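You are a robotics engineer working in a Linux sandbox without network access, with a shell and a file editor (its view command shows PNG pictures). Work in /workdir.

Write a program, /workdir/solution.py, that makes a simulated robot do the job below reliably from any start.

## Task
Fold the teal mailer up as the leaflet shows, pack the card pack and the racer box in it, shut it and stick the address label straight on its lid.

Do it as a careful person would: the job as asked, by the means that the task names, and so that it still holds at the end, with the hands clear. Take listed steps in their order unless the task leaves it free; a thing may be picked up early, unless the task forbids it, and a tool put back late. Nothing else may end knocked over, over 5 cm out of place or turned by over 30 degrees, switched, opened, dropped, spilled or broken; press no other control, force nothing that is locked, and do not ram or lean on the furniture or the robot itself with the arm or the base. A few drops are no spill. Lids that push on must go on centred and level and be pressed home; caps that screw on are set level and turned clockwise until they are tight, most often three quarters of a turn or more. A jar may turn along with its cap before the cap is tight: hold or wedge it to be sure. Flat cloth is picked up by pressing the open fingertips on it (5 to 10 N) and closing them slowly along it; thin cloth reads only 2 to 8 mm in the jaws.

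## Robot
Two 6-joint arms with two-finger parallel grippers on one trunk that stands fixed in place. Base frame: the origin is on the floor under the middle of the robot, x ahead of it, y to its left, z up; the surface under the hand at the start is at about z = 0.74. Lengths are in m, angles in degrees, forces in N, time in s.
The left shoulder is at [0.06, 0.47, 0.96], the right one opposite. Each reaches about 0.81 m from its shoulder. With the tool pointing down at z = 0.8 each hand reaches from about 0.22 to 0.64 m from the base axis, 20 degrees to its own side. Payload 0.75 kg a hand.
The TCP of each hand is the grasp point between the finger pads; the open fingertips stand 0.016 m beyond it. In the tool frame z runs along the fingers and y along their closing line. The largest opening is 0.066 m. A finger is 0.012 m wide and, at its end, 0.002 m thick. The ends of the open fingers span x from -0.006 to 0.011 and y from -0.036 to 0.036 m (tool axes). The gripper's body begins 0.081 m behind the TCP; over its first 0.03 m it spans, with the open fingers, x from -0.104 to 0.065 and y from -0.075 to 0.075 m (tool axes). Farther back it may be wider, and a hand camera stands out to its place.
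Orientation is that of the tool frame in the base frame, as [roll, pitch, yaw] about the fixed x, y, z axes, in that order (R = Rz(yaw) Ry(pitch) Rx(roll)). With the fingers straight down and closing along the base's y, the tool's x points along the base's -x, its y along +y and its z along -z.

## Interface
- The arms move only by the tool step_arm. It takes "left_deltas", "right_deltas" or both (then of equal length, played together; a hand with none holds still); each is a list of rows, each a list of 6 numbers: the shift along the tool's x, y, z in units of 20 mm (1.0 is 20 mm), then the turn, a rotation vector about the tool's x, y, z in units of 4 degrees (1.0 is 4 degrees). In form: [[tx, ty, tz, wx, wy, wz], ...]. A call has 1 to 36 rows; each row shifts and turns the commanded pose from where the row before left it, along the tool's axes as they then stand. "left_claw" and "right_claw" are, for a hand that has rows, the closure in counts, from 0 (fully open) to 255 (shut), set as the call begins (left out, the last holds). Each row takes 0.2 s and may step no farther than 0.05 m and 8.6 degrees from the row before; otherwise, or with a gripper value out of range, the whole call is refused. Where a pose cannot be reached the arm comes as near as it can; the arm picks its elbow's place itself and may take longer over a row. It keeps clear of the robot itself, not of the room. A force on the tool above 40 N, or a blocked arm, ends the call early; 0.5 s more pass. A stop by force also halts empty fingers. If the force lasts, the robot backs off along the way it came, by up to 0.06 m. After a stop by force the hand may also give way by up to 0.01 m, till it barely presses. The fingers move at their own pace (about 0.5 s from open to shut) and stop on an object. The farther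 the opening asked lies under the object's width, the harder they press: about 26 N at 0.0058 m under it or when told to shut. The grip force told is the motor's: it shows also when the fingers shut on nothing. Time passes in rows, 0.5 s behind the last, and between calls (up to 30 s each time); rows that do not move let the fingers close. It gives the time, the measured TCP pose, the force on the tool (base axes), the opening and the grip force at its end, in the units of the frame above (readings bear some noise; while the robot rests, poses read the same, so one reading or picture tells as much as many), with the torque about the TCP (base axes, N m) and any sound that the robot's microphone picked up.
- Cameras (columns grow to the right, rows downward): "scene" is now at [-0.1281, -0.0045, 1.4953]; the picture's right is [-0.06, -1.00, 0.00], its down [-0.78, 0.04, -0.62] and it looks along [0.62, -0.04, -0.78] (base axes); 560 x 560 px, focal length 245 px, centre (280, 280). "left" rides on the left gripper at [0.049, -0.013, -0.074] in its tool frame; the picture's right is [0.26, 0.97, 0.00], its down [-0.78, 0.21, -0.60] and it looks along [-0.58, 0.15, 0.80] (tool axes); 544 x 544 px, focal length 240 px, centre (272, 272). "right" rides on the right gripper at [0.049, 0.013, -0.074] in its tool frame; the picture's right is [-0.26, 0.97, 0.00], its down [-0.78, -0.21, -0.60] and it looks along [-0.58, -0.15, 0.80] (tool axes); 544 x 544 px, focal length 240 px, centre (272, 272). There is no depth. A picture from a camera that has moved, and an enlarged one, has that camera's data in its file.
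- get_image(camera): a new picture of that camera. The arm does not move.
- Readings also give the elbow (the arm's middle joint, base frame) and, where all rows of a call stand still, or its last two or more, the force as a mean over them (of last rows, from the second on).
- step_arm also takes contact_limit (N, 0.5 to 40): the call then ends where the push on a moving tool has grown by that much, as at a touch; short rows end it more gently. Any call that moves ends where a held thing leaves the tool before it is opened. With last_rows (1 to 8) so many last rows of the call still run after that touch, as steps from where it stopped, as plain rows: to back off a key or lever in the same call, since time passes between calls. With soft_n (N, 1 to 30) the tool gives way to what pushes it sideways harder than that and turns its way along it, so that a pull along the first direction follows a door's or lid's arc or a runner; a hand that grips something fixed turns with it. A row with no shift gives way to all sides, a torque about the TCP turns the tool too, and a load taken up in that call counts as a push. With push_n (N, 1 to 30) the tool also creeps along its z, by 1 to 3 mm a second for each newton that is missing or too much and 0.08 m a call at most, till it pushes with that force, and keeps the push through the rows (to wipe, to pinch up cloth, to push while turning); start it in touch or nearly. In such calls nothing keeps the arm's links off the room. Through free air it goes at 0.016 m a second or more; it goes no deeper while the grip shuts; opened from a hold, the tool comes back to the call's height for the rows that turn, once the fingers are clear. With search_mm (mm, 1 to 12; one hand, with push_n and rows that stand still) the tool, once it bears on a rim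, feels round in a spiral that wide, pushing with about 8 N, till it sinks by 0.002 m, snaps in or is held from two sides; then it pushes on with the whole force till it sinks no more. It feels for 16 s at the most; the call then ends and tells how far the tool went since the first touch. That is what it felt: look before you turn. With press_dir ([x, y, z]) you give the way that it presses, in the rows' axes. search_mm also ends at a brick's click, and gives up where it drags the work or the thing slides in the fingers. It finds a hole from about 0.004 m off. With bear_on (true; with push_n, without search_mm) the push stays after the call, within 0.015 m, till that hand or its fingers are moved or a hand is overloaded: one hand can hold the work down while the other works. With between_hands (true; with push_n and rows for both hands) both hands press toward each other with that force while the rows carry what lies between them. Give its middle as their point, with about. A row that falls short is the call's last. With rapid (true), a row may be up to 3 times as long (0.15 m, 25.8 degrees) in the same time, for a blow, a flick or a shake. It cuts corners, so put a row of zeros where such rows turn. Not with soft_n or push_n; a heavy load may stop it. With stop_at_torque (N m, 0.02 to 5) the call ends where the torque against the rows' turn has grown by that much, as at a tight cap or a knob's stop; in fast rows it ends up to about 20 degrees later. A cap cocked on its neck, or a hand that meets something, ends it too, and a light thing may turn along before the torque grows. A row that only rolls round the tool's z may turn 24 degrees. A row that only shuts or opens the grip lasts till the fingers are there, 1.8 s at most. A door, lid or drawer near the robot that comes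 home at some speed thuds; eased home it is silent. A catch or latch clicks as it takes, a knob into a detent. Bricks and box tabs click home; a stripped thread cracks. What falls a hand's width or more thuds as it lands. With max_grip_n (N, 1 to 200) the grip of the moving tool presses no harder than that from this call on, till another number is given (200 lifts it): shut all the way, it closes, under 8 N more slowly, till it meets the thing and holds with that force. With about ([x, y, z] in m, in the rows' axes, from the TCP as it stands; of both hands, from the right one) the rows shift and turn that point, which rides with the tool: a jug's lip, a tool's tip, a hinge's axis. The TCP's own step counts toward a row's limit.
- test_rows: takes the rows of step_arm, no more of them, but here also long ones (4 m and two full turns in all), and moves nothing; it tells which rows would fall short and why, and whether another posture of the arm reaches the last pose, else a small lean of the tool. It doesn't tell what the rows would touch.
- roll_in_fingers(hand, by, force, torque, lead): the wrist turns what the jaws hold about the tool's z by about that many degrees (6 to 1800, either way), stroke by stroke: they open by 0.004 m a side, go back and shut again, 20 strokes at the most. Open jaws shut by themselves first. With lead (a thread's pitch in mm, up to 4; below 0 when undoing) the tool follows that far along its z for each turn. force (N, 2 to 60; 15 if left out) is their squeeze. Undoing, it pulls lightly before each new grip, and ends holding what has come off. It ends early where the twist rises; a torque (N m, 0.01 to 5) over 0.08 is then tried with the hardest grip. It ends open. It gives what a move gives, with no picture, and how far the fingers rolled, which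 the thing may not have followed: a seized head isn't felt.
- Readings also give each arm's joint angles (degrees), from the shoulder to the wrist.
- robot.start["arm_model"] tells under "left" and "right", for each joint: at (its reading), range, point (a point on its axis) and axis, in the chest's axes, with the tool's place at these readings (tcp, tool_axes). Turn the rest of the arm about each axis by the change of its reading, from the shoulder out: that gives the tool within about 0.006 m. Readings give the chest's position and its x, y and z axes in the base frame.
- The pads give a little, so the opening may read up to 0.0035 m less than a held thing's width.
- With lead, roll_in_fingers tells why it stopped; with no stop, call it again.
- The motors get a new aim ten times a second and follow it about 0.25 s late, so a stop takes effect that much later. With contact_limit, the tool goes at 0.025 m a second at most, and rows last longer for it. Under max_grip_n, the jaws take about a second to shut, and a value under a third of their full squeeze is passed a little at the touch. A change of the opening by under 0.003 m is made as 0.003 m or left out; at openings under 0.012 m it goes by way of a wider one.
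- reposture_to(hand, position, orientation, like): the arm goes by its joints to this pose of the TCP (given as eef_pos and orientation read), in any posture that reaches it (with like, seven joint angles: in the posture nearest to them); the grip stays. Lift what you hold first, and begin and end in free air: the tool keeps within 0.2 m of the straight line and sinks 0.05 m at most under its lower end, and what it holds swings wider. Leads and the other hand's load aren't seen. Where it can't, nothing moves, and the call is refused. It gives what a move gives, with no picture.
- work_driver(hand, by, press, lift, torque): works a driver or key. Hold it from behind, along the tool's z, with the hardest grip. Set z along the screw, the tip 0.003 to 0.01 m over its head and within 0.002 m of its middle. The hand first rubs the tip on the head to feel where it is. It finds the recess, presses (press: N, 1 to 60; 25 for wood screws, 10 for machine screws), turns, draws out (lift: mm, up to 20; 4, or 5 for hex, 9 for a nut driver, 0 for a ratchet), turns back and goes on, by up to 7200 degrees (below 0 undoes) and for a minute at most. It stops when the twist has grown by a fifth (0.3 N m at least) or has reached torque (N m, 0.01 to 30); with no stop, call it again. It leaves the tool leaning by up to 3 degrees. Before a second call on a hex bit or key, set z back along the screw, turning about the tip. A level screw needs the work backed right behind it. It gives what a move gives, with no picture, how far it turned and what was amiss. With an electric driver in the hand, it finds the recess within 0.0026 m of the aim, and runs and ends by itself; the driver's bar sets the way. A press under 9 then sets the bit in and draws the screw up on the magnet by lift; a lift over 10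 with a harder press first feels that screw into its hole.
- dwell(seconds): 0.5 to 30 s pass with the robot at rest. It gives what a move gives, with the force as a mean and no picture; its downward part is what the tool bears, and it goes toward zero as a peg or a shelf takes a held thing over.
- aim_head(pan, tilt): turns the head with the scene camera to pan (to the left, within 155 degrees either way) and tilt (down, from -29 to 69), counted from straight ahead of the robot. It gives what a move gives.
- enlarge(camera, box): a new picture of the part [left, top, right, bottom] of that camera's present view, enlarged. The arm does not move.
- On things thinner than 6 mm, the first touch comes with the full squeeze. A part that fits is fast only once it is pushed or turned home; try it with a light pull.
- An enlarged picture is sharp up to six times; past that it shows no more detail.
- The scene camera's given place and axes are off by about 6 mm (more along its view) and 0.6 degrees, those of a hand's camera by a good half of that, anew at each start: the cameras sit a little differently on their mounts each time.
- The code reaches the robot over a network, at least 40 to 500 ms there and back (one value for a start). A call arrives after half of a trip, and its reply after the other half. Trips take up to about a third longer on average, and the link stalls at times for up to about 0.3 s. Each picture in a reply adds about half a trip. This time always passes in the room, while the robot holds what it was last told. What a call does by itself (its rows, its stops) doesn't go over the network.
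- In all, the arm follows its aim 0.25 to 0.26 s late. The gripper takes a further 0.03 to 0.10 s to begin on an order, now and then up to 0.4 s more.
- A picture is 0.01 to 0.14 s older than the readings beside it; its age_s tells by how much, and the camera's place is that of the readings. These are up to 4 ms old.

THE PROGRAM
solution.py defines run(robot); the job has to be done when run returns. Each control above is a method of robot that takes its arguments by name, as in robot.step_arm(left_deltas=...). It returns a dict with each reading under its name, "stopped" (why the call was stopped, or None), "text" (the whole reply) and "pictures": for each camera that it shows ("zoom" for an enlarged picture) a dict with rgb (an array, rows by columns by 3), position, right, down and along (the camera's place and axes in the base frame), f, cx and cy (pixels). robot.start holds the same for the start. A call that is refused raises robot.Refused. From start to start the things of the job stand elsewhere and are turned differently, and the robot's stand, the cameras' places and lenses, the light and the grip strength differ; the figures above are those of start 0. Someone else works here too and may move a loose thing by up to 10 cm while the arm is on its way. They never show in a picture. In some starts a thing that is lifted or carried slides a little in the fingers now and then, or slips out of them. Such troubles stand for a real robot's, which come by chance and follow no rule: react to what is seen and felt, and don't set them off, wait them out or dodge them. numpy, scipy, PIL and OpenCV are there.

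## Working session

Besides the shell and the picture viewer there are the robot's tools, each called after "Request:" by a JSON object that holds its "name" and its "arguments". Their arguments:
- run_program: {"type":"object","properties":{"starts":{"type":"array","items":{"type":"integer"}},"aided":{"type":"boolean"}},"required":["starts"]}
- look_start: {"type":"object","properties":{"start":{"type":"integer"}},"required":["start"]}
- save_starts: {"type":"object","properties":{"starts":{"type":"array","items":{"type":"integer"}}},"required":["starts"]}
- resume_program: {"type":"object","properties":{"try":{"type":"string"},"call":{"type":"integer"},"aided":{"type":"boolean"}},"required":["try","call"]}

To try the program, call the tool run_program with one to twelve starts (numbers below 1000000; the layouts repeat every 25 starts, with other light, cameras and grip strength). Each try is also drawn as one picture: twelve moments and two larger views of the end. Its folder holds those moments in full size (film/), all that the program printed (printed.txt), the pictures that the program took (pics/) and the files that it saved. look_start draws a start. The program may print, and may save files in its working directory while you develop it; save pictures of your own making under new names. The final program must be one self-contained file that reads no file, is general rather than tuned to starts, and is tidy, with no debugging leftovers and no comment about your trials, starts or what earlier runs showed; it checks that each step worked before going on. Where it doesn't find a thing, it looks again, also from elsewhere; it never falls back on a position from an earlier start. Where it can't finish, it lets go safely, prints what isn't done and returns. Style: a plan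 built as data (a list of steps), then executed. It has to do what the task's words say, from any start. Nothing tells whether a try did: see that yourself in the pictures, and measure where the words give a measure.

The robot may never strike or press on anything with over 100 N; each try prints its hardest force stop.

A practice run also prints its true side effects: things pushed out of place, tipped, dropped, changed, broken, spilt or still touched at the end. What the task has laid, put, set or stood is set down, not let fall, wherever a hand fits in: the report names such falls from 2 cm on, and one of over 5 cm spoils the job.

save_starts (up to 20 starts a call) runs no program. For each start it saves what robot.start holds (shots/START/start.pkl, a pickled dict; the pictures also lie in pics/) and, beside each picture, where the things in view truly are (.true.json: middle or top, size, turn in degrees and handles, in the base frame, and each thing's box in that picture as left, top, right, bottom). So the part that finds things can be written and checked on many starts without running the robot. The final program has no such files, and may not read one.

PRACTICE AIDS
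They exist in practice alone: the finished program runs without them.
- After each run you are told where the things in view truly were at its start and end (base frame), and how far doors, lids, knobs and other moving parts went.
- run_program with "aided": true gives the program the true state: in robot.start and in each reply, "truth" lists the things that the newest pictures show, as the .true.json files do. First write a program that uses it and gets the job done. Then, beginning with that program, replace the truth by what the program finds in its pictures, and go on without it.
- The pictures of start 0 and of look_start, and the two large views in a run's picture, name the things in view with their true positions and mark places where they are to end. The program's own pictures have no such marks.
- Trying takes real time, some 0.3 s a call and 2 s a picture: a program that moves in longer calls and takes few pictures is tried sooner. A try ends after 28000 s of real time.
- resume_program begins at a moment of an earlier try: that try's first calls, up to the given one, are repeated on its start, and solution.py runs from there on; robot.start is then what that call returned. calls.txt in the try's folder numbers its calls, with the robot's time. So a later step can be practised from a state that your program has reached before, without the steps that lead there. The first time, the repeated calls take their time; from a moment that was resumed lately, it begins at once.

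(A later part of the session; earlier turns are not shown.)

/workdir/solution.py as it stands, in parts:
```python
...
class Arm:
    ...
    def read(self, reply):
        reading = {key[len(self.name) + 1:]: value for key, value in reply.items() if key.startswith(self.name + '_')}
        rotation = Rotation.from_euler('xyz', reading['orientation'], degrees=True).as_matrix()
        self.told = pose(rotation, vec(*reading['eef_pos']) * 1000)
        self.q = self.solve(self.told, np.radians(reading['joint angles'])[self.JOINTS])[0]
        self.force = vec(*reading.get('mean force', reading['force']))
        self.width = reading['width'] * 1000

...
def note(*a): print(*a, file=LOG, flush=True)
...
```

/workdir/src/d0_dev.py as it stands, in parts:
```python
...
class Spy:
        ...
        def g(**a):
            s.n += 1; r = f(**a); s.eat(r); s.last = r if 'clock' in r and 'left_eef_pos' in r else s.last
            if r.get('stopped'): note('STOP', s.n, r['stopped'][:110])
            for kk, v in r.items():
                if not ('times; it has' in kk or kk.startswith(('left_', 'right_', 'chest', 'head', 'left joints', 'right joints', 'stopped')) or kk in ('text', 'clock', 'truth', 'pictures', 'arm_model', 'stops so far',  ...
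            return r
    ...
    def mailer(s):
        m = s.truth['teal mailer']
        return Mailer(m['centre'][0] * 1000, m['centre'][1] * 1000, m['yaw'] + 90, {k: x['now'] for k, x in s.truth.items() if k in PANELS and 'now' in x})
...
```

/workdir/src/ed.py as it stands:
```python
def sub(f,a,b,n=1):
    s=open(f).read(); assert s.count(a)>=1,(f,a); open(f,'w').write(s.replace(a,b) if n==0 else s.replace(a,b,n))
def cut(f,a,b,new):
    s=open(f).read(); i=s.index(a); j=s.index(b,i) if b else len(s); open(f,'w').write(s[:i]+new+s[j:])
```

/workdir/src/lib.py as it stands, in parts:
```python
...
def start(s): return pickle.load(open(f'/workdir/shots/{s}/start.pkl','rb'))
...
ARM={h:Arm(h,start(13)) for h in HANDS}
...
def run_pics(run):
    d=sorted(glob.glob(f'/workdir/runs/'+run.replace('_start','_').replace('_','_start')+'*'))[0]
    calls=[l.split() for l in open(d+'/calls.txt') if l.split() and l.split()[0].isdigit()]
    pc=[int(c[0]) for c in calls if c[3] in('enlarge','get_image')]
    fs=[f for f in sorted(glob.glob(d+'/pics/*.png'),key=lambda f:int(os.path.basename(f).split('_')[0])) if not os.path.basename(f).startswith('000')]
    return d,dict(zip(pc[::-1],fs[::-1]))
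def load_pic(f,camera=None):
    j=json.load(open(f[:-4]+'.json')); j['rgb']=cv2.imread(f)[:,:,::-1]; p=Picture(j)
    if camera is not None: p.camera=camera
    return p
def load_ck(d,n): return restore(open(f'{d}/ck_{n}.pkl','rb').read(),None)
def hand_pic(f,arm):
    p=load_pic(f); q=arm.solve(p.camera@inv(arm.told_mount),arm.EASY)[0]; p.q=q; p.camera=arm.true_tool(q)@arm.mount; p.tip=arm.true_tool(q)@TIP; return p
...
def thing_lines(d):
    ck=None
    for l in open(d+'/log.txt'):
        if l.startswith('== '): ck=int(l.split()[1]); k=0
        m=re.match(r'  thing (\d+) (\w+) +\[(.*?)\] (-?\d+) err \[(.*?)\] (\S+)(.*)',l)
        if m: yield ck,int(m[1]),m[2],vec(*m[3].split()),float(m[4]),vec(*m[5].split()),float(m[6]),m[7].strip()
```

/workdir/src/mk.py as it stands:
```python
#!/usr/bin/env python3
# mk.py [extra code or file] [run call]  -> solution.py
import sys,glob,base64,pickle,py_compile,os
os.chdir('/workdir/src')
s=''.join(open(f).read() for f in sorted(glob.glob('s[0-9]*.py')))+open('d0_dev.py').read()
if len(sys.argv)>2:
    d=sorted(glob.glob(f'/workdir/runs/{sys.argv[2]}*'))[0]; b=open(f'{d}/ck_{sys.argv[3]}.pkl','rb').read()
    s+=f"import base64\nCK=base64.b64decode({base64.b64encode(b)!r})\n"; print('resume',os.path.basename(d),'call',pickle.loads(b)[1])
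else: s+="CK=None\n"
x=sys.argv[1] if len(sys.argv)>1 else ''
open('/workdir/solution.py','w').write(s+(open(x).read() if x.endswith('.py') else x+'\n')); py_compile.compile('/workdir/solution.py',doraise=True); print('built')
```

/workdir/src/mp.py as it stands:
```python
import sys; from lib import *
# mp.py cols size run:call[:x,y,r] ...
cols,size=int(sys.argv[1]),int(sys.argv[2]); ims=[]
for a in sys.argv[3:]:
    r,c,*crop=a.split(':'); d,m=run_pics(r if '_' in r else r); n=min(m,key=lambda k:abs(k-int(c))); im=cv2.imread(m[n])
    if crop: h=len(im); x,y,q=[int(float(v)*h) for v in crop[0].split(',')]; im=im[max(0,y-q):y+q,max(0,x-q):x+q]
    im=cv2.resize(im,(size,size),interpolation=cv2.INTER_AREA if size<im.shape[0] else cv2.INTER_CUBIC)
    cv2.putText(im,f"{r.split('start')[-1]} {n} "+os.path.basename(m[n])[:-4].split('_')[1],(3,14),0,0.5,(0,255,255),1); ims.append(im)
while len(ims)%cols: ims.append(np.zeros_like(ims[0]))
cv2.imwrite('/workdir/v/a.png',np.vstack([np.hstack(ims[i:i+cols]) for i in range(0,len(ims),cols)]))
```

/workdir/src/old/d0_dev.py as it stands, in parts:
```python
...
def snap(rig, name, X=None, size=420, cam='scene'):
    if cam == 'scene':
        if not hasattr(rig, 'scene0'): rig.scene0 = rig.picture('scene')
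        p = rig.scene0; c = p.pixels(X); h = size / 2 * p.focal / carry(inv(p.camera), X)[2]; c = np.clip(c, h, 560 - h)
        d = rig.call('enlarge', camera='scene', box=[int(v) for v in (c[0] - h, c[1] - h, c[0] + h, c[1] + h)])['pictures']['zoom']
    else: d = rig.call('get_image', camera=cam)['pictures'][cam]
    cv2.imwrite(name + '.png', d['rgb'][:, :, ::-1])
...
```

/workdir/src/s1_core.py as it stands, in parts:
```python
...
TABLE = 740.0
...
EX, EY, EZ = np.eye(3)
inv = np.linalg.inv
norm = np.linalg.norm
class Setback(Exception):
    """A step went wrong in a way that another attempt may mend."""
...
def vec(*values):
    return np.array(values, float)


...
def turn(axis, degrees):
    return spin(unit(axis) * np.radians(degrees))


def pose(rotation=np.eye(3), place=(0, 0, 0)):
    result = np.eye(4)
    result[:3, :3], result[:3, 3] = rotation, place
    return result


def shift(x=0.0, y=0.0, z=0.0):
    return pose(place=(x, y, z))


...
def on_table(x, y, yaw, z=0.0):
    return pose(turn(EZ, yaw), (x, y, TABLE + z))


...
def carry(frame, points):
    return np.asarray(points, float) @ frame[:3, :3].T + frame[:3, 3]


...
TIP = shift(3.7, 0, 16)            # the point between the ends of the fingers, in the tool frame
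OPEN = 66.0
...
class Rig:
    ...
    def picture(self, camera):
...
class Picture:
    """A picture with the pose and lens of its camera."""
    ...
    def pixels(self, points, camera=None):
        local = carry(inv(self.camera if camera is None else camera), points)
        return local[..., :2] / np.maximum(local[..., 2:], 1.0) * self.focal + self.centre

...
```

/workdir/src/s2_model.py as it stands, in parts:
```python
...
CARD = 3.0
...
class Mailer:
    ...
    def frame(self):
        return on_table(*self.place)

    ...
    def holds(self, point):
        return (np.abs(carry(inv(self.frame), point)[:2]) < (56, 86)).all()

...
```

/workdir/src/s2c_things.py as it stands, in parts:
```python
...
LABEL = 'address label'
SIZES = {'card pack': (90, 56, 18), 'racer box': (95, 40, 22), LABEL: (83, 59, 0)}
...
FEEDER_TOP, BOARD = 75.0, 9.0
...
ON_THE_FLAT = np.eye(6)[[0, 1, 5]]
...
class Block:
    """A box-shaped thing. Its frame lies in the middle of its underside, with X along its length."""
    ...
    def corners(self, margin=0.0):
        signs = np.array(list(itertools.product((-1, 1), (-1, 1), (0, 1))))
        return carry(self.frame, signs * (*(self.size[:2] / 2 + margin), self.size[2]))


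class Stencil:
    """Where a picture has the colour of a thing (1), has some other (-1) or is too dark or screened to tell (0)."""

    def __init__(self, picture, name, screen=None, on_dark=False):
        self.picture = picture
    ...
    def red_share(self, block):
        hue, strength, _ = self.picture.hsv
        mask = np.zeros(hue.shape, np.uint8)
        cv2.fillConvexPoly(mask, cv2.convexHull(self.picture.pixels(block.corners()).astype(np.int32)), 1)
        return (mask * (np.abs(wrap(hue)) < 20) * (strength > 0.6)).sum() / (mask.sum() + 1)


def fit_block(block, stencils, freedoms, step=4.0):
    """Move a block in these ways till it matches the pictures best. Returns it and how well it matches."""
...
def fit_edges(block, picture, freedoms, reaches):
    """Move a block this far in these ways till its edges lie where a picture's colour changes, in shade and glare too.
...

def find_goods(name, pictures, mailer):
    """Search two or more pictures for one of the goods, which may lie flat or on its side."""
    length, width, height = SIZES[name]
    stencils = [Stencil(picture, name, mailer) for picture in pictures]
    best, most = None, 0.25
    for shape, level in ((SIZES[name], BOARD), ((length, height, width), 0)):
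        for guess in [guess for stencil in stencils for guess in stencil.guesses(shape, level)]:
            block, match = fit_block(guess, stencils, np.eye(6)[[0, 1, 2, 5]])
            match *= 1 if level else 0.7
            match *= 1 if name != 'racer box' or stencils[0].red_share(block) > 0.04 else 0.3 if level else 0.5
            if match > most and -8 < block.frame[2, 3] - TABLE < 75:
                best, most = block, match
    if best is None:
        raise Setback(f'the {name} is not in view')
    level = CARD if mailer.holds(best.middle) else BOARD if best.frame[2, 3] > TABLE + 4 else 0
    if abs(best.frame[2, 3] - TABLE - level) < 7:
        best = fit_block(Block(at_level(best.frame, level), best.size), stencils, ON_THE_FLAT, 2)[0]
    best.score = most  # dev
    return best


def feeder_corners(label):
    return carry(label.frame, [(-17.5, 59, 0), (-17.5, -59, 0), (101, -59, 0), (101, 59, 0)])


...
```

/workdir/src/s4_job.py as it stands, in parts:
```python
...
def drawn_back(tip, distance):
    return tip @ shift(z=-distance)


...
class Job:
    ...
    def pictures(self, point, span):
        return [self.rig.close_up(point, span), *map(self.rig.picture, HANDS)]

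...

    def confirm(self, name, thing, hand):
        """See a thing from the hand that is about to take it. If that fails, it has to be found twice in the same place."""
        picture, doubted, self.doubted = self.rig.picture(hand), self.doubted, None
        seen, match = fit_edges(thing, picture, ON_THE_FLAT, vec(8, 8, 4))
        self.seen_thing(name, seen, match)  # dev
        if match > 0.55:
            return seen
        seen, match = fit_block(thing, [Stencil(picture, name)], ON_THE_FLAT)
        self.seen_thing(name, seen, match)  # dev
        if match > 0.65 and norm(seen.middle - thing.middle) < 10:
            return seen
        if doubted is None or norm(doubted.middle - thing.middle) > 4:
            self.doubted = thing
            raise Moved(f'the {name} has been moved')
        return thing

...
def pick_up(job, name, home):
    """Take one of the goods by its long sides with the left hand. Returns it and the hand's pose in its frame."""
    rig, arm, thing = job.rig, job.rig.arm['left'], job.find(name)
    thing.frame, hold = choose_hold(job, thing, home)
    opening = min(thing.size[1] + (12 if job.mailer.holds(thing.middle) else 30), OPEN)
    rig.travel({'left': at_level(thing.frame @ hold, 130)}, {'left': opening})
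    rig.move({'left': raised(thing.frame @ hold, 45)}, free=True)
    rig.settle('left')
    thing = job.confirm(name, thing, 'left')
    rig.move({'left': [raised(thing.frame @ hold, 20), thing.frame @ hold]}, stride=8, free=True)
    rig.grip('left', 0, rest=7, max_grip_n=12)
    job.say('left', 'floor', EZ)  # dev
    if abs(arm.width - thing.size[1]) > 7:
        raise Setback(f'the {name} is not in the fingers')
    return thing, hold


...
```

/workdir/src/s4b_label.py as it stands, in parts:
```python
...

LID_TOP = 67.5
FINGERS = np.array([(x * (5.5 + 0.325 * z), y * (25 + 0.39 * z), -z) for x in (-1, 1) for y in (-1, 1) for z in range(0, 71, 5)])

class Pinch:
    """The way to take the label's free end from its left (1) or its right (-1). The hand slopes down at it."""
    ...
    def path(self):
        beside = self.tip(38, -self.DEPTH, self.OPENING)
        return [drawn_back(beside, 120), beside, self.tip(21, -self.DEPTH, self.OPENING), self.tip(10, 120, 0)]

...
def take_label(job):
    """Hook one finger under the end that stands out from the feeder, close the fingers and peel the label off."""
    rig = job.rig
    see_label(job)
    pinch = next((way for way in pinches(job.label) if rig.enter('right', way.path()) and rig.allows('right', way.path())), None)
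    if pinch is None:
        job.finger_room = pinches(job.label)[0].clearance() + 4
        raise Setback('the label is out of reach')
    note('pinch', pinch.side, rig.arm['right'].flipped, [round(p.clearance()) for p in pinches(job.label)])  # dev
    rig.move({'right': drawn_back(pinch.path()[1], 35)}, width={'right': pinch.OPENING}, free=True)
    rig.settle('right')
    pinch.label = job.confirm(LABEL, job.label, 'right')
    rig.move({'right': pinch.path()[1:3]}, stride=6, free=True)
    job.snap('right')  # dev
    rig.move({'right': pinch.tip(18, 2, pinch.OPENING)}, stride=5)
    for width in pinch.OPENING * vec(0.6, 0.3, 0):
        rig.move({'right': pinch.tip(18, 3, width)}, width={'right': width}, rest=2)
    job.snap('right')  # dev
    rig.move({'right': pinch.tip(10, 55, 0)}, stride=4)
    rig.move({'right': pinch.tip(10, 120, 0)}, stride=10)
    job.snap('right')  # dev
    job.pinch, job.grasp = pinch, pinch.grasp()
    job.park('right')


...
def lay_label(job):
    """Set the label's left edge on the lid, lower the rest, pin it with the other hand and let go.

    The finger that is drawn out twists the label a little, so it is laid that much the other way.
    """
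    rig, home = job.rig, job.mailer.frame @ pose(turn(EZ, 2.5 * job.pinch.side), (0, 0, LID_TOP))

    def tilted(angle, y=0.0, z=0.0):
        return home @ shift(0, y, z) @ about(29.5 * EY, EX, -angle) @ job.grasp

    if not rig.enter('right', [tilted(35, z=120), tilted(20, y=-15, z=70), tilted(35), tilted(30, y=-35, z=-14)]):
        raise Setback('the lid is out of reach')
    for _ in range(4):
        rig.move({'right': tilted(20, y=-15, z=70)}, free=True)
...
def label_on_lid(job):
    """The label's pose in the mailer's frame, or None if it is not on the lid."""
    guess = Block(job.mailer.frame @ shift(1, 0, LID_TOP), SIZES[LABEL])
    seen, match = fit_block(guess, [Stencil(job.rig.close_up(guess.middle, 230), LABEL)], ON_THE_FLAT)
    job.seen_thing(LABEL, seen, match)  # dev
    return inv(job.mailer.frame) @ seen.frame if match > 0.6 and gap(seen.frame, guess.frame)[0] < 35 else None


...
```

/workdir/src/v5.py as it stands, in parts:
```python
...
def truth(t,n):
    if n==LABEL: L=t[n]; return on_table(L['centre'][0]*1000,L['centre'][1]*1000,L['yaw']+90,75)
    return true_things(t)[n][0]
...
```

```bash
cd /workdir/src; cat > t10.py <<'E'
from lib import *
import sys
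def pics_before(name,call,job,P):
    d,_=run_pics(name); out=[]
    # Spy numbers equal calls.txt numbers
    for c in (call-2,call-1,call):
        f=P[c]; k=f.split('_')[-1][:-4]
        if k=='zoom': p=load_pic(f); p.camera=p.camera@job.rig.head
        else: p=hand_pic(f,job.rig.arm[k])
        out.append(p)
    return out
def lowered(block,eye,level):
    ray=block.middle-eye; return Block(shift(*ray*(TABLE+level-block.frame[2,3])/ray[2])@block.frame,block.size)
if __name__=='__main__':
  for d in sorted(glob.glob('/workdir/runs/090*')):
    name=os.path.basename(d); _,P=run_pics(name); out=[]
    for ck,call,what,pos,yaw,err,eyaw,more in thing_lines(d):
        if what=='addre' or more: continue
        n='card pack' if what=='card' else 'racer box'; job=load_ck(d,ck)
        try: pics=pics_before(name,call,job,P)
        except Exception: continue
        t=pos-err; truth=Block(on_table(*t[:2],yaw-eyaw,t[2]-TABLE),SIZES[n]); S=[Stencil(p,n,job.mailer) for p in pics]
        free,mf=fit_block(Block(on_table(*pos[:2],yaw,pos[2]-TABLE),SIZES[n]),S,np.eye(6)[[0,1,2,5]])
        r=[fit_block(lowered(free,pics[0].camera[:3,3],t[2]-TABLE+dz),S,ON_THE_FLAT,2) for dz in (0,-18)]
        out.append(f"{what[0]}{'B' if t[2]<745 else ''} {free.frame[2,3]-t[2]:.0f} {mf:.2f}/{r[0][1]/mf:.2f}/{r[1][1]/mf:.2f} e{norm(r[0][0].middle-truth.middle):.0f}")
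    print(name[-2:],' | '.join(out),flush=True)
E
OMP_NUM_THREADS=1 timeout 560 python3 t10.py; python3 mp.py 4 340 090_36:578 090_36:579 090_45:555 090_53:792
```

```text
36 c 18 0.57/1.04/0.99 e2 | c 12 0.65/1.04/1.02 e1 | c 10 0.66/1.03/1.01 e2 | cB 1 0.68/1.00/0.82 e2 | r 4 0.71/1.00/0.88 e1 | rB 3 0.57/0.97/0.66 e2
40 c 2 0.90/1.01/0.86 e1 | cB 2 0.65/1.01/0.84 e2 | r -2 0.96/0.98/0.94 e1 | rB 5 0.54/0.95/0.70 e1
42 c 0 0.89/0.99/0.87 e1 | cB 1 0.63/1.00/0.83 e1 | r 0 0.90/1.00/0.95 e2 | rB 3 0.52/0.93/0.70 e16
43 c 1 0.92/0.98/0.86 e3 | cB 1 0.66/1.00/0.87 e1 | r 1 0.84/1.00/0.86 e2 | rB 3 0.55/0.95/0.71 e11
45 c 16 0.79/1.03/1.02 e7 | c 3 0.86/1.00/0.97 e7 | c 2 0.86/1.00/0.97 e7 | cB 3 0.63/1.00/0.83 e2 | r -0 0.72/1.00/0.94 e6 | rB 8 0.53/0.94/0.66 e13 | rB 6 0.55/0.94/0.65 e8 | rB 5 0.55/0.95/0.66 e2
46 c 2 0.88/0.99/0.84 e1 | cB 0 0.65/1.00/0.86 e1 | r -1 0.79/0.99/0.87 e1 | rB 4 0.54/0.94/0.67 e12
48 c 1 0.91/1.00/0.88 e1 | cB 1 0.63/1.00/0.83 e2 | r 3 0.57/1.00/0.96 e3 | rB 4 0.54/0.97/0.71 e5
49 
50 c 0 0.87/1.00/0.87 e2 | cB 1 0.68/1.00/0.84 e1 | r 1 0.92/0.97/0.90 e3 | rB 4 0.56/0.96/0.69 e8
52 c -0 0.99/1.00/0.82 e2 | cB 1 0.68/1.00/0.86 e2 | r -0 0.83/1.00/0.86 e0 | rB 1 0.55/0.96/0.71 e2
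53 c 1 0.61/1.00/0.96 e1 | cB 1 0.63/1.00/0.82 e2 | r 2 0.80/1.00/0.86 e1 | rB 5 0.53/0.96/0.68 e14
58 c 1 0.94/0.99/0.81 e1 | cB 2 0.63/1.01/0.84 e1 | r 0 0.89/1.00/0.84 e1 | rB 4 0.52/0.95/0.68 e2
```

View /workdir/v/a.png

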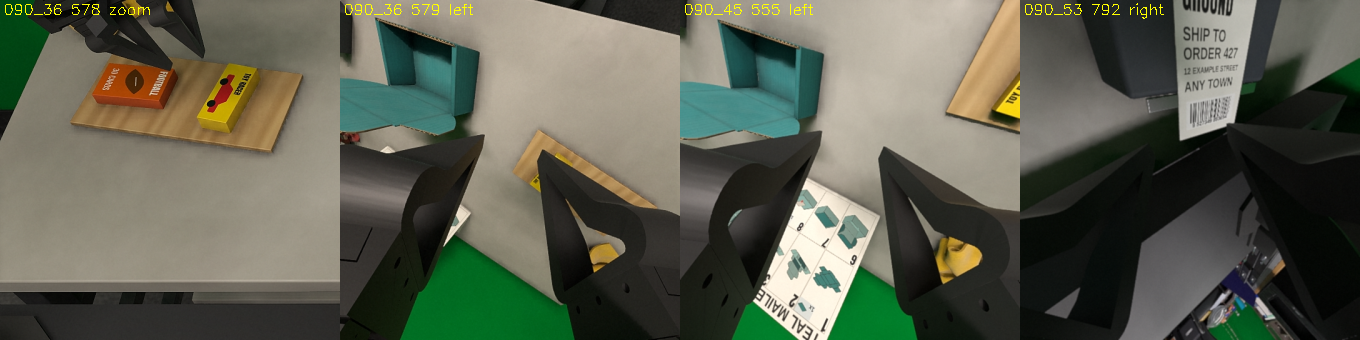

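```bash
cd /workdir/src; PYTHONPATH=. python3 - <<'E'
from ed import *
sub('s2c_things.py','''        return carry(self.frame, signs * (*(self.size[:2] / 2 + margin), self.size[2]))
''','''        return carry(self.frame, signs * (*(self.size[:2] / 2 + margin), self.size[2]))

    def resting(self, level, camera):
        """The block that lies at this level and looks much the same from this camera."""
        ray = self.middle - camera[:3, 3]
        return Block(shift(*ray * (TABLE + level - self.frame[2, 3]) / ray[2]) @ self.frame, self.size)
''')
cut('s2c_things.py',"def find_goods","def feeder_corners",'''def find_goods(name, pictures, mailer):
    """Search pictures, the head's first, for one of the goods, which may lie flat or on its side.

    It is taken to rest on what is under it unless the pictures speak against that.
    """
    length, width, height = SIZES[name]
    stencils = [Stencil(picture, name, mailer) for picture in pictures]
    best, most = None, 0.25
    for shape, level in ((SIZES[name], BOARD), ((length, height, width), 0)):
        for guess in [guess for stencil in stencils for guess in stencil.guesses(shape, level)]:
            block, match = fit_block(guess, stencils, np.eye(6)[[0, 1, 2, 5]])
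            likely = 1 if level else 0.7
            likely *= 1 if name != 'racer box' or stencils[0].red_share(block) > 0.04 else 0.3 if level else 0.5
            if match * likely > most and -8 < block.frame[2, 3] - TABLE < 75:
                best, most = (block, match), match * likely
    if best is None:
        raise Setback(f'the {name} is not in view')
    block, match = best
    level = CARD if mailer.holds(block.middle) else BOARD if block.frame[2, 3] > TABLE + 4 else 0
    rested, still = fit_block(block.resting(level, pictures[0].camera), stencils, ON_THE_FLAT, 2)
    return rested if still > 0.9 * match else block


''')
sub('s2c_things.py',"    best.score = most  # dev\n","")
cut('s4_job.py',"    def confirm(self","        self.seen_thing(name, seen, match)  # dev\n        if match > 0.55",'''    def confirm(self, name, thing, hand, levels=()):
        """See a thing, which may rest at one of these other levels, from the hand that is about to take it.

        If that fails, the head has to find it twice in the same place.
        """
        picture, doubted, self.doubted = self.rig.picture(hand), self.doubted, None
        guesses = [thing, *(thing.resting(level, self.rig.view.camera) for level in levels
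                            if abs(TABLE + level - thing.frame[2, 3]) > 2)]
        seen, match = max((fit_edges(guess, picture, ON_THE_FLAT, vec(8, 8, 4)) for guess in guesses), key=lambda fit: fit[1])
''')
sub('s4_job.py','''    opening = min(thing.size[1] + (12 if job.mailer.holds(thing.middle) else 30), OPEN)
''','''    inside = job.mailer.holds(thing.middle)
    opening = min(thing.size[1] + (12 if inside else 30), OPEN)
''')
sub('s4_job.py',"job.confirm(name, thing, 'left')","job.confirm(name, thing, 'left', (CARD,) if inside else (0, BOARD))")
sub('s4b_label.py',"LID_TOP = 67.5\n","LABEL_PLACE = (0, -16, 67.5)        # on the shut lid, a little right of the middle, as the leaflet has it\n")
sub('s4b_label.py',"pose(turn(EZ, 2.5 * job.pinch.side), (0, 0, LID_TOP))","pose(turn(EZ, 2 * job.pinch.side - 1), LABEL_PLACE)")
sub('s4b_label.py',"shift(1, 0, LID_TOP)","shift(*LABEL_PLACE)")
E
grep -n "LID_TOP" *.py | cut -c1-80; cat > t8.py <<'E'
from lib import *
from t10 import *
a=ARM['right']; lab=Block(on_table(270,-350,-10,75),SIZES[LABEL]); p=Picture(start(13)['pictures']['right'])
for side in (1,-1):
    for back in (35,50,65,80):
        tip=drawn_back(Pinch(lab,side).path()[1],back); print(side,back,p.pixels(lab.corners()[1::2],tip@inv(TIP)@a.told_mount).round().astype(int).tolist())
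for d in sorted(glob.glob('/workdir/runs/090*')):
    name=os.path.basename(d); _,P=run_pics(name); out=[]; prev=None
    for ck,call,what,pos,yaw,err,eyaw,more in thing_lines(d):
        if what=='addre': continue
        n='card pack' if what=='card' else 'racer box'
        if not more: prev=(pos,yaw,err); continue
        if '[' in more or prev is None or prev[0][2]<746: continue
        job=load_ck(d,ck); pic=hand_pic(P[call],job.rig.arm['left']); g=Block(on_table(*prev[0][:2],prev[1],prev[0][2]-TABLE),SIZES[n]); prev=None
        out.append(what[0]+' '+'/'.join(f"{fit_edges(g.resting(l,job.rig.view.camera),pic,ON_THE_FLAT,vec(8,8,4))[1]:.2f}" for l in (9,0,18)))
    print(name[-2:],*out,end=' | ',flush=True)
E
OMP_NUM_THREADS=1 python3 t8.py
```

```text
p2.py:9:    home = job.mailer.frame @ shift(60,0,LID_TOP); home=on_table(392,20,
t4.py:5:    home=on_table(392,20,0,LID_TOP); tilted=lambda angle,y=0,z=0: home @
1 35 [[336, 208], [260, 232], [367, 27], [253, 4]]
1 50 [[332, 199], [261, 220], [357, 34], [255, 15]]
1 65 [[328, 192], [262, 210], [349, 39], [257, 25]]
1 80 [[324, 186], [262, 201], [343, 44], [259, 32]]
-1 35 [[248, 196], [328, 130], [317, 303], [371, 246]]
-1 50 [[250, 186], [323, 127], [313, 288], [365, 236]]
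-1 65 [[252, 178], [319, 125], [311, 276], [359, 227]]
-1 80 [[254, 172], [316, 122], [308, 265], [354, 219]]
36 c 0.82/0.81/0.66 c 0.83/0.79/0.63 r 0.84/0.60/0.44 | 40 c 0.81/0.68/0.62 r 0.84/0.65/0.46 | 42 c 0.79/0.51/0.51 r 0.71/0.65/0.47 | 43 c 0.74/0.58/0.50 r 0.80/0.61/0.52 | 45 c 0.83/0.65/0.64 c 0.82/0.60/0.45 r 0.76/0.62/0.44 | 46 c 0.81/0.57/0.49 r 0.78/0.69/0.55 | 48 c 0.80/0.51/0.44 r 0.80/0.68/0.50 | 49 | 50 c 0.82/0.67/0.68 r 0.81/0.63/0.44 | 52 c 0.70/0.63/0.46 r 0.80/0.66/0.57 | 53 c 0.82/0.52/0.47 r 0.71/0.70/0.43 | 58 c 0.79/0.47/0.57 r 0.76/0.63/0.50 | 
```

```bash
cd /workdir/src; PYTHONPATH=. python3 - <<'E'
from ed import *
cut('s4_job.py',"        guesses = [thing, *(thing","        self.seen_thing(name, seen, match)  # dev\n        if match > 0.55",'''        seen, match = fit_edges(thing, picture, ON_THE_FLAT, vec(8, 8, 4))
        for level in levels:
            other, rival = fit_edges(thing.resting(level, self.rig.view.camera), picture, ON_THE_FLAT, vec(8, 8, 4))
            if rival > match + 0.06:
                seen, match = other, rival
''')
sub('s4b_label.py',"drawn_back(pinch.path()[1], 35)","drawn_back(pinch.path()[1], 60)")
E
sed -n '/def confirm/,/def axes/p' s4_job.py; cat s2_model.py | sed -n 1,80p
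```

```text
    def confirm(self, name, thing, hand, levels=()):
        """See a thing, which may rest at one of these other levels, from the hand that is about to take it.

        If that fails, the head has to find it twice in the same place.
        """
        picture, doubted, self.doubted = self.rig.picture(hand), self.doubted, None
        seen, match = fit_edges(thing, picture, ON_THE_FLAT, vec(8, 8, 4))
        for level in levels:
            other, rival = fit_edges(thing.resting(level, self.rig.view.camera), picture, ON_THE_FLAT, vec(8, 8, 4))
            if rival > match + 0.06:
                seen, match = other, rival
        self.seen_thing(name, seen, match)  # dev
        if match > 0.55:
            return seen
        seen, match = fit_block(thing, [Stencil(picture, name)], ON_THE_FLAT)
        self.seen_thing(name, seen, match)  # dev
        if match > 0.65 and norm(seen.middle - thing.middle) < 10:
            return seen
        if doubted is None or norm(doubted.middle - thing.middle) > 4:
            self.doubted = thing
            raise Moved(f'the {name} has been moved')
        return thing

    def axes(self, lean_x, lean_y, camera):


# ---------------------------------------------------------------- the mailer and how it is seen

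CARD = 3.0


class Panel:
    """A convex piece of card, hinged to its parent along the side from its last corner to its first."""

    def __init__(self, parent, corners, creases=()):
        self.parent = parent
        self.corners = np.array(corners, float)
        sides = np.roll(self.corners, -1, 0) - self.corners
        normals = np.column_stack([sides[:, 1], -sides[:, 0]]) / norm(sides, axis=1)[:, None]
        self.normals = normals * np.sign(normals[0] @ (self.corners[0] - self.corners.mean(0)))
        self.bounds = (self.normals * self.corners).sum(1)
        self.hinge = np.r_[self.corners[0], CARD / 2]
        self.axis = np.cross(EZ, np.r_[self.normals[-1], 0])
        marks = [(*(self.corners[i] + side * share), *self.normals[i], i not in creases and i != len(sides) - 1)
                 for i, side in enumerate(sides) if norm(side) > 8
                 for share in np.linspace(0, 1, int(norm(side) / 5) + 3)[1:-1]]
        self.marks = np.array(marks)            # points on the outline: place, outward normal, whether it is cut


def mailer_panels():
    def whole(half):
        return half + [(x, -y) for x, y in reversed(half)]

    panels = {
        'floor': Panel(None, whole([(-56.5, 93.2), (56.5, 93.2)]), (0, 1, 2)),
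        'front wall': Panel('floor', whole([(-56.5, 90), (-121.4, 90)]), (0, 2)),
        'back wall': Panel('floor', whole([(56.5, 90), (121.4, 90)]), (0, 1, 2)),
        'lid': Panel('back wall', whole([(121.4, 82), (231.4, 82)]), (0, 1, 2)),
        'tuck flap': Panel('lid', whole([(231.4, 77.4), (273, 77.4), (281.3, 74.3), (287.1, 68.6), (291.3, 57)])),
    }
    ear = [(60, 90), (60.4, 138.3), (63, 142.5), (103.8, 142.5), (117.8, 116.3), (119.6, 90)]
    wing = [(125.8, 82), (127.1, 93), (132.2, 104), (140.1, 114), (153.1, 125.8), (171, 138.2), (206.1, 138.2),
            (225.5, 82)]
    for hand, side in SIDE.items():
        for name, parent, corners, creases in (
                ('front ear', 'front wall', [(-x, y) for x, y in ear], ()),
                ('back ear', 'back wall', ear, ()),
                ('outer wall', 'floor', [(-57.9, 93.2), (-57.9, 158.2), (57.9, 158.2), (57.9, 93.2)], (1,)),
                ('wall top', f'{hand} outer wall', [(-54, 158.2), (-54, 165), (54, 165), (54, 158.2)], (1,)),
                ('inner wall', f'{hand} wall top', [(-54, 165), (-50.9, 228.7), (50.9, 228.7), (54, 165)], ()),
                ('wing', 'lid', wing, ())):
            panels[f'{hand} {name}'] = Panel(parent, [(x, y * side) for x, y in corners], creases)
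    return panels


PANELS = mailer_panels()


class Mailer:
    """Where the mailer lies and how far each of its creases is folded."""

    def __init__(self, x, y, yaw, angles=None):
        self.place = vec(x, y, yaw)
        self.angles = dict.fromkeys(PANELS, 0.0) | (angles or {})

    @property
    def frame(self):
        return on_table(*self.place)

    def changed(self, move=(0, 0, 0), angles=None):
        return Mailer(*(self.place + move), self.angles | (angles or {}))

    def frames(self):
        frames = {None: self.frame}
        for name, panel in PANELS.items():
            frames[name] = frames[panel.parent] @ about(panel.hinge, panel.axis, self.angles[name])
        return np.array([frames[name] for name in PANELS])

    def spot(self, panel, point):
        """Where a point, given as it lies on the flat blank, has gone with its panel."""
        return carry(self.frames()[list(PANELS).index(panel)], point)

    def holds(self, point):
        return (np.abs(carry(inv(self.frame), point)[:2]) < (56, 86)).all()
```

```bash
cd /workdir/src; cat > final.py <<'E'
#!/usr/bin/env python3
# final.py -> clean /workdir/solution.py
import glob,os,py_compile
os.chdir('/workdir/src')
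s=''.join(open(f).read() for f in sorted(glob.glob('s[0-9]*.py')))
s=''.join(l for l in s.splitlines(True) if not l.rstrip().endswith('# dev'))
assert 'note(' not in s and '.say(' not in s and '.snap(' not in s
open('/workdir/solution.py','w').write(s); py_compile.compile('/workdir/solution.py',doraise=True); print(len(s.splitlines()),'lines')
E
python3 final.py; python3 -m pyflakes ../solution.py 2>&1 | head; python3 mk.py "SNAP[0]=True; MOST[0]=4"
```

```text
2220 lines
python3.13: No module named pyflakes
built
```

Request:
{"name": "run_program", "arguments": {"starts": [49,36,51,54,55,56,57,60,62,64,69,72], "aided": true}}

```text
start 49: the program ran to its end; ended at 1627 s after 984 calls; force stops 1, the hardest at 40 N; side effects: none; picture: runs/091_start49/film.png
truly, at the start (base frame, m): teal mailer middle [0.33, -0.087, 0.741], turned -74.0 degrees; card pack middle [0.304, 0.297, 0.758], turned -29.0 degrees; teal mailer inside top [0.334, -0.086, 0.743], turned -74.0 degrees; racer box middle [0.373, 0.407, 0.76], turned -36.0 degrees; address label middle [0.284, -0.423, 0.815], turned -60.0 degrees; teal mailer left inner wall middle [0.277, 0.103, 0.741], turned to 0.0 degrees (shut 90.0, open 0.0); teal mailer left wall top middle [0.286, 0.069, 0.741], turned to 0.0 degrees (shut 90.0, open 0.0); teal mailer left outer wall middle [0.296, 0.034, 0.741], turned to -0.0 degrees (shut 90.0, open 0.0); teal mailer left back ear middle [0.383, 0.047, 0.741], turned to 0.0 degrees (shut 90.0, open 0.0); teal mailer front wall middle [0.245, -0.111, 0.741], turned to 0.0 degrees (shut 90.0, open 0.0); teal mailer right outer wall middle [0.364, -0.208, 0.741], turned to -0.0 degrees (shut 90.0, open 0.0); teal mailer right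 front ear middle [0.277, -0.222, 0.741], turned to -0.0 degrees (shut 90.0, open 0.0); teal mailer back wall middle [0.416, -0.063, 0.741], turned to -0.0 degrees (shut 90.0, open 0.0); teal mailer right wall top middle [0.374, -0.243, 0.741], turned to 0.0 degrees (shut 90.0, open 0.0); teal mailer right back ear middle [0.446, -0.174, 0.741], turned to 0.0 degrees (shut 90.0, open 0.0); teal mailer left lid wing middle [0.471, 0.063, 0.741], turned to 0.0 degrees (shut 90.0, open 0.0)
truly, at the end (base frame, m): address label middle [0.395, 0.0, 0.806], turned -91.0 degrees; label feeder middle [0.32, -0.402, 0.777], turned -60.0 degrees; order board middle [0.341, 0.356, 0.744], turned -32.0 degrees; teal mailer left wall top middle [0.395, 0.105, 0.807], turned to 85.8 degrees (shut 90.0, open 0.0); teal mailer left outer wall middle [0.395, 0.108, 0.774], turned to 89.6 degrees (shut 90.0, open 0.0); teal mailer right wall top middle [0.391, -0.075, 0.807], turned to 88.9 degrees (shut 90.0, open 0.0); teal mailer left lid wing middle [0.396, 0.097, 0.78], turned to 89.1 degrees (shut 90.0, open 0.0); teal mailer left inner wall middle [0.395, 0.101, 0.775], turned to 93.5 degrees (shut 90.0, open 0.0); teal mailer right outer wall middle [0.391, -0.079, 0.774], turned to 89.6 degrees (shut 90.0, open 0.0); teal mailer right lid wing middle [0.393, -0.067, 0.78], turned to 89.4 degrees (shut 90.0, open 0.0); teal mailer right inner wall middle [0.391, -0.072, 0.775], turned to 90.4 degrees (shut 90.0, open 0.0); teal mailer lid middle [0.394, 0.015, 0.804], turned to 91.5 degrees (shut 90.0, open 0.0); teal mailer front wall middle [0.336, 0.016, 0.774], turned to 89.4 degrees (shut 90.0, open 0.0); teal mailer tuck flap middle [0.339, 0.016, 0.773], turned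 to 88.1 degrees (shut 90.0, open 0.0); teal mailer back wall middle [0.449, 0.014, 0.774], turned to 90.9 degrees (shut 90.0, open 0.0); yellow towel middle [0.654, 0.475, 0.763], its own corners [[0.556, 0.428, 0.743], [0.681, 0.457, 0.743], [0.724, 0.561, 0.743], [0.516, 0.485, 0.743]], 26% lying open
truly, parts that move: teal mailer left inner wall turns from 90 (shut) to 0 (open) degrees: 0 at the start, 0 to 108.5 on the way, 93.5 at the end; teal mailer left wall top turns from 90 (shut) to 0 (open) degrees: 0 at the start, 0 to 99.5 on the way, 85.8 at the end; teal mailer left outer wall turns from 90 (shut) to 0 (open) degrees: -0 at the start, -0 to 90.4 on the way, 89.6 at the end; teal mailer left back ear turns from 90 (shut) to 0 (open) degrees: 0 at the start, -48.7 to 151.6 on the way, 89.5 at the end; teal mailer front wall turns from 90 (shut) to 0 (open) degrees: 0 at the start, -0.1 to 150.6 on the way, 89.4 at the end; teal mailer right outer wall turns from 90 (shut) to 0 (open) degrees: -0 at the start, -0 to 90.4 on the way, 89.6 at the end; teal mailer right front ear turns from 90 (shut) to 0 (open) degrees: -0 at the start, -37.1 to 150 on the way, 89.5 at the end; teal mailer back wall turns from 90 (shut) to 0 (open) degrees: -0 at the start, -0.1 to 154.9 on the way, 90.9 at the end
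roll the left side wall over the ears till its tabs click: a move was stopped: stopped in row 2 (left hand): the force on the tool passed its limit at 40 N (the readings are from after the stop); the commanded pose is now the measured one

start 36: the program ran to its end; ended at 1625 s after 922 calls; force stops 1, the hardest at 40 N; side effects: none; picture: runs/091_start36/film.png
truly, at the start (base frame, m): teal mailer middle [0.361, 0.074, 0.742], turned -66.0 degrees; card pack middle [0.525, 0.459, 0.758], turned 173.0 degrees; teal mailer inside top [0.365, 0.076, 0.743], turned -66.0 degrees; racer box middle [0.503, 0.331, 0.761], turned 166.0 degrees; address label middle [0.327, -0.333, 0.815], turned -120.0 degrees; teal mailer left inner wall middle [0.281, 0.254, 0.742], turned to -0.0 degrees (shut 90.0, open 0.0); teal mailer left wall top middle [0.295, 0.222, 0.742], turned to -0.0 degrees (shut 90.0, open 0.0); teal mailer left back ear middle [0.394, 0.215, 0.742], turned to 0.0 degrees (shut 90.0, open 0.0); teal mailer left outer wall middle [0.31, 0.189, 0.742], turned to -0.0 degrees (shut 90.0, open 0.0); teal mailer right front ear middle [0.328, -0.066, 0.741], turned to -0.0 degrees (shut 90.0, open 0.0); teal mailer right outer wall middle [0.412, -0.041, 0.741], turned to -0.0 degrees (shut 90.0, open 0.0); teal mailer right wall top middle [0.427, -0.074, 0.741], turned to 0.0 degrees (shut 90.0, open 0.0); teal mailer left lid wing middle [0.479, 0.243, 0.741], turned to -0.0 degrees (shut 90.0, open 0.0); teal mailer front wall middle [0.28, 0.038, 0.741], turned to 0.0 degrees (shut 90.0, open 0.0); teal mailer right inner wall middle [0.441, -0.106, 0.741], turned to 0.0 degrees (shut 90.0, open 0.0); teal mailer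 left front ear middle [0.234, 0.144, 0.741], turned to -0.0 degrees (shut 90.0, open 0.0)
truly, at the end (base frame, m): teal mailer middle [0.402, 0.012, 0.741], turned -93.0 degrees; address label middle [0.405, -0.004, 0.806], turned -94.0 degrees; label feeder middle [0.363, -0.354, 0.777], turned -120.0 degrees; teal mailer left wall top middle [0.408, 0.102, 0.807], turned to 89.5 degrees (shut 90.0, open 0.0); teal mailer right wall top middle [0.397, -0.078, 0.806], turned to 92.8 degrees (shut 90.0, open 0.0); teal mailer left outer wall middle [0.408, 0.105, 0.774], turned to 89.6 degrees (shut 90.0, open 0.0); teal mailer left lid wing middle [0.409, 0.094, 0.78], turned to 89.9 degrees (shut 90.0, open 0.0); teal mailer left inner wall middle [0.408, 0.098, 0.775], turned to 89.8 degrees (shut 90.0, open 0.0); order board middle [0.517, 0.396, 0.744], turned 171.0 degrees; teal mailer right outer wall middle [0.397, -0.081, 0.774], turned to 89.6 degrees (shut 90.0, open 0.0); teal mailer right lid wing middle [0.399, -0.07, 0.78], turned to 90.1 degrees (shut 90.0, open 0.0); teal mailer right inner wall middle [0.397, -0.074, 0.774], turned to 86.6 degrees (shut 90.0, open 0.0); teal mailer lid middle [0.403, 0.012, 0.804], turned to 91.5 degrees (shut 90.0, open 0.0); teal mailer front wall middle [0.346, 0.015, 0.774], turned to 89.4 degrees (shut 90.0, open 0.0); teal mailer tuck flap middle [0.349, 0.015, 0.773], turned to 88.1 degrees (shut 90.0, open 0.0); teal mailer back wall middle [0.458, 0.008, 0.774], turned to 90.9 degrees (shut 90.0, open 0.0)
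truly, parts that move: teal mailer left inner wall turns from 90 (shut) to 0 (open) degrees: -0 at the start, -0 to 99 on the way, 89.8 at the end; teal mailer left wall top turns from 90 (shut) to 0 (open) degrees: -0 at the start, -0 to 99.5 on the way, 89.5 at the end; teal mailer left back ear turns from 90 (shut) to 0 (open) degrees: 0 at the start, -44 to 150.7 on the way, 89.5 at the end; teal mailer left outer wall turns from 90 (shut) to 0 (open) degrees: -0 at the start, -0 to 90.4 on the way, 89.6 at the end; teal mailer right front ear turns from 90 (shut) to 0 (open) degrees: -0 at the start, -37.7 to 143.9 on the way, 89.5 at the end; teal mailer right outer wall turns from 90 (shut) to 0 (open) degrees: -0 at the start, -0 to 90.4 on the way, 89.6 at the end; teal mailer right wall top turns from 90 (shut) to 0 (open) degrees: 0 at the start, -0.1 to 99.6 on the way, 92.8 at the end; teal mailer left lid wing turns from 90 (shut) to 0 (open) degrees: -0 at the start, -0 to 157.3 on the way, 89.9 at the end
slide the mailer into place for the front wall: a move was stopped: stopped in row 5 (right hand): the force on the tool passed its limit at 40 N (the readings are from after the stop); the commanded pose is now the measured one

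start 51: the program ran to its end; ended at 1584 s after 897 calls; force stops 0; side effects: none; picture: runs/091_start51/film.png
truly, at the start (base frame, m): teal mailer middle [0.372, -0.13, 0.741], turned -55.0 degrees; card pack middle [0.248, 0.32, 0.758], turned -85.0 degrees; teal mailer inside top [0.375, -0.128, 0.743], turned -55.0 degrees; racer box middle [0.378, 0.326, 0.76], turned -92.0 degrees; address label middle [0.32, -0.432, 0.815], turned -108.0 degrees; teal mailer left lid wing middle [0.456, 0.058, 0.741], turned to 0.0 degrees (shut 90.0, open 0.0); teal mailer left back ear middle [0.378, 0.014, 0.741], turned to 0.0 degrees (shut 90.0, open 0.0); order board middle [0.318, 0.323, 0.744], turned -88.0 degrees; teal mailer left inner wall middle [0.259, 0.032, 0.741], turned to 0.0 degrees (shut 90.0, open 0.0); teal mailer left wall top middle [0.279, 0.003, 0.741], turned to 0.0 degrees (shut 90.0, open 0.0); teal mailer front wall middle [0.299, -0.181, 0.741], turned to 0.0 degrees (shut 90.0, open 0.0); teal mailer left outer wall middle [0.3, -0.027, 0.741], turned to -0.0 degrees (shut 90.0, open 0.0); teal mailer left front ear middle [0.234, -0.086, 0.741], turned to -0.0 degrees (shut 90.0, open 0.0); teal mailer back wall middle [0.445, -0.079, 0.741], turned to -0.0 degrees (shut 90.0, open 0.0); teal mailer right front ear middle [0.366, -0.275, 0.741], turned to -0.0 degrees (shut 90.0, open 0.0); teal mailer lid middle [0.516, -0.029, 0.741], turned to -0.0 degrees (shut 90.0, open 0.0)
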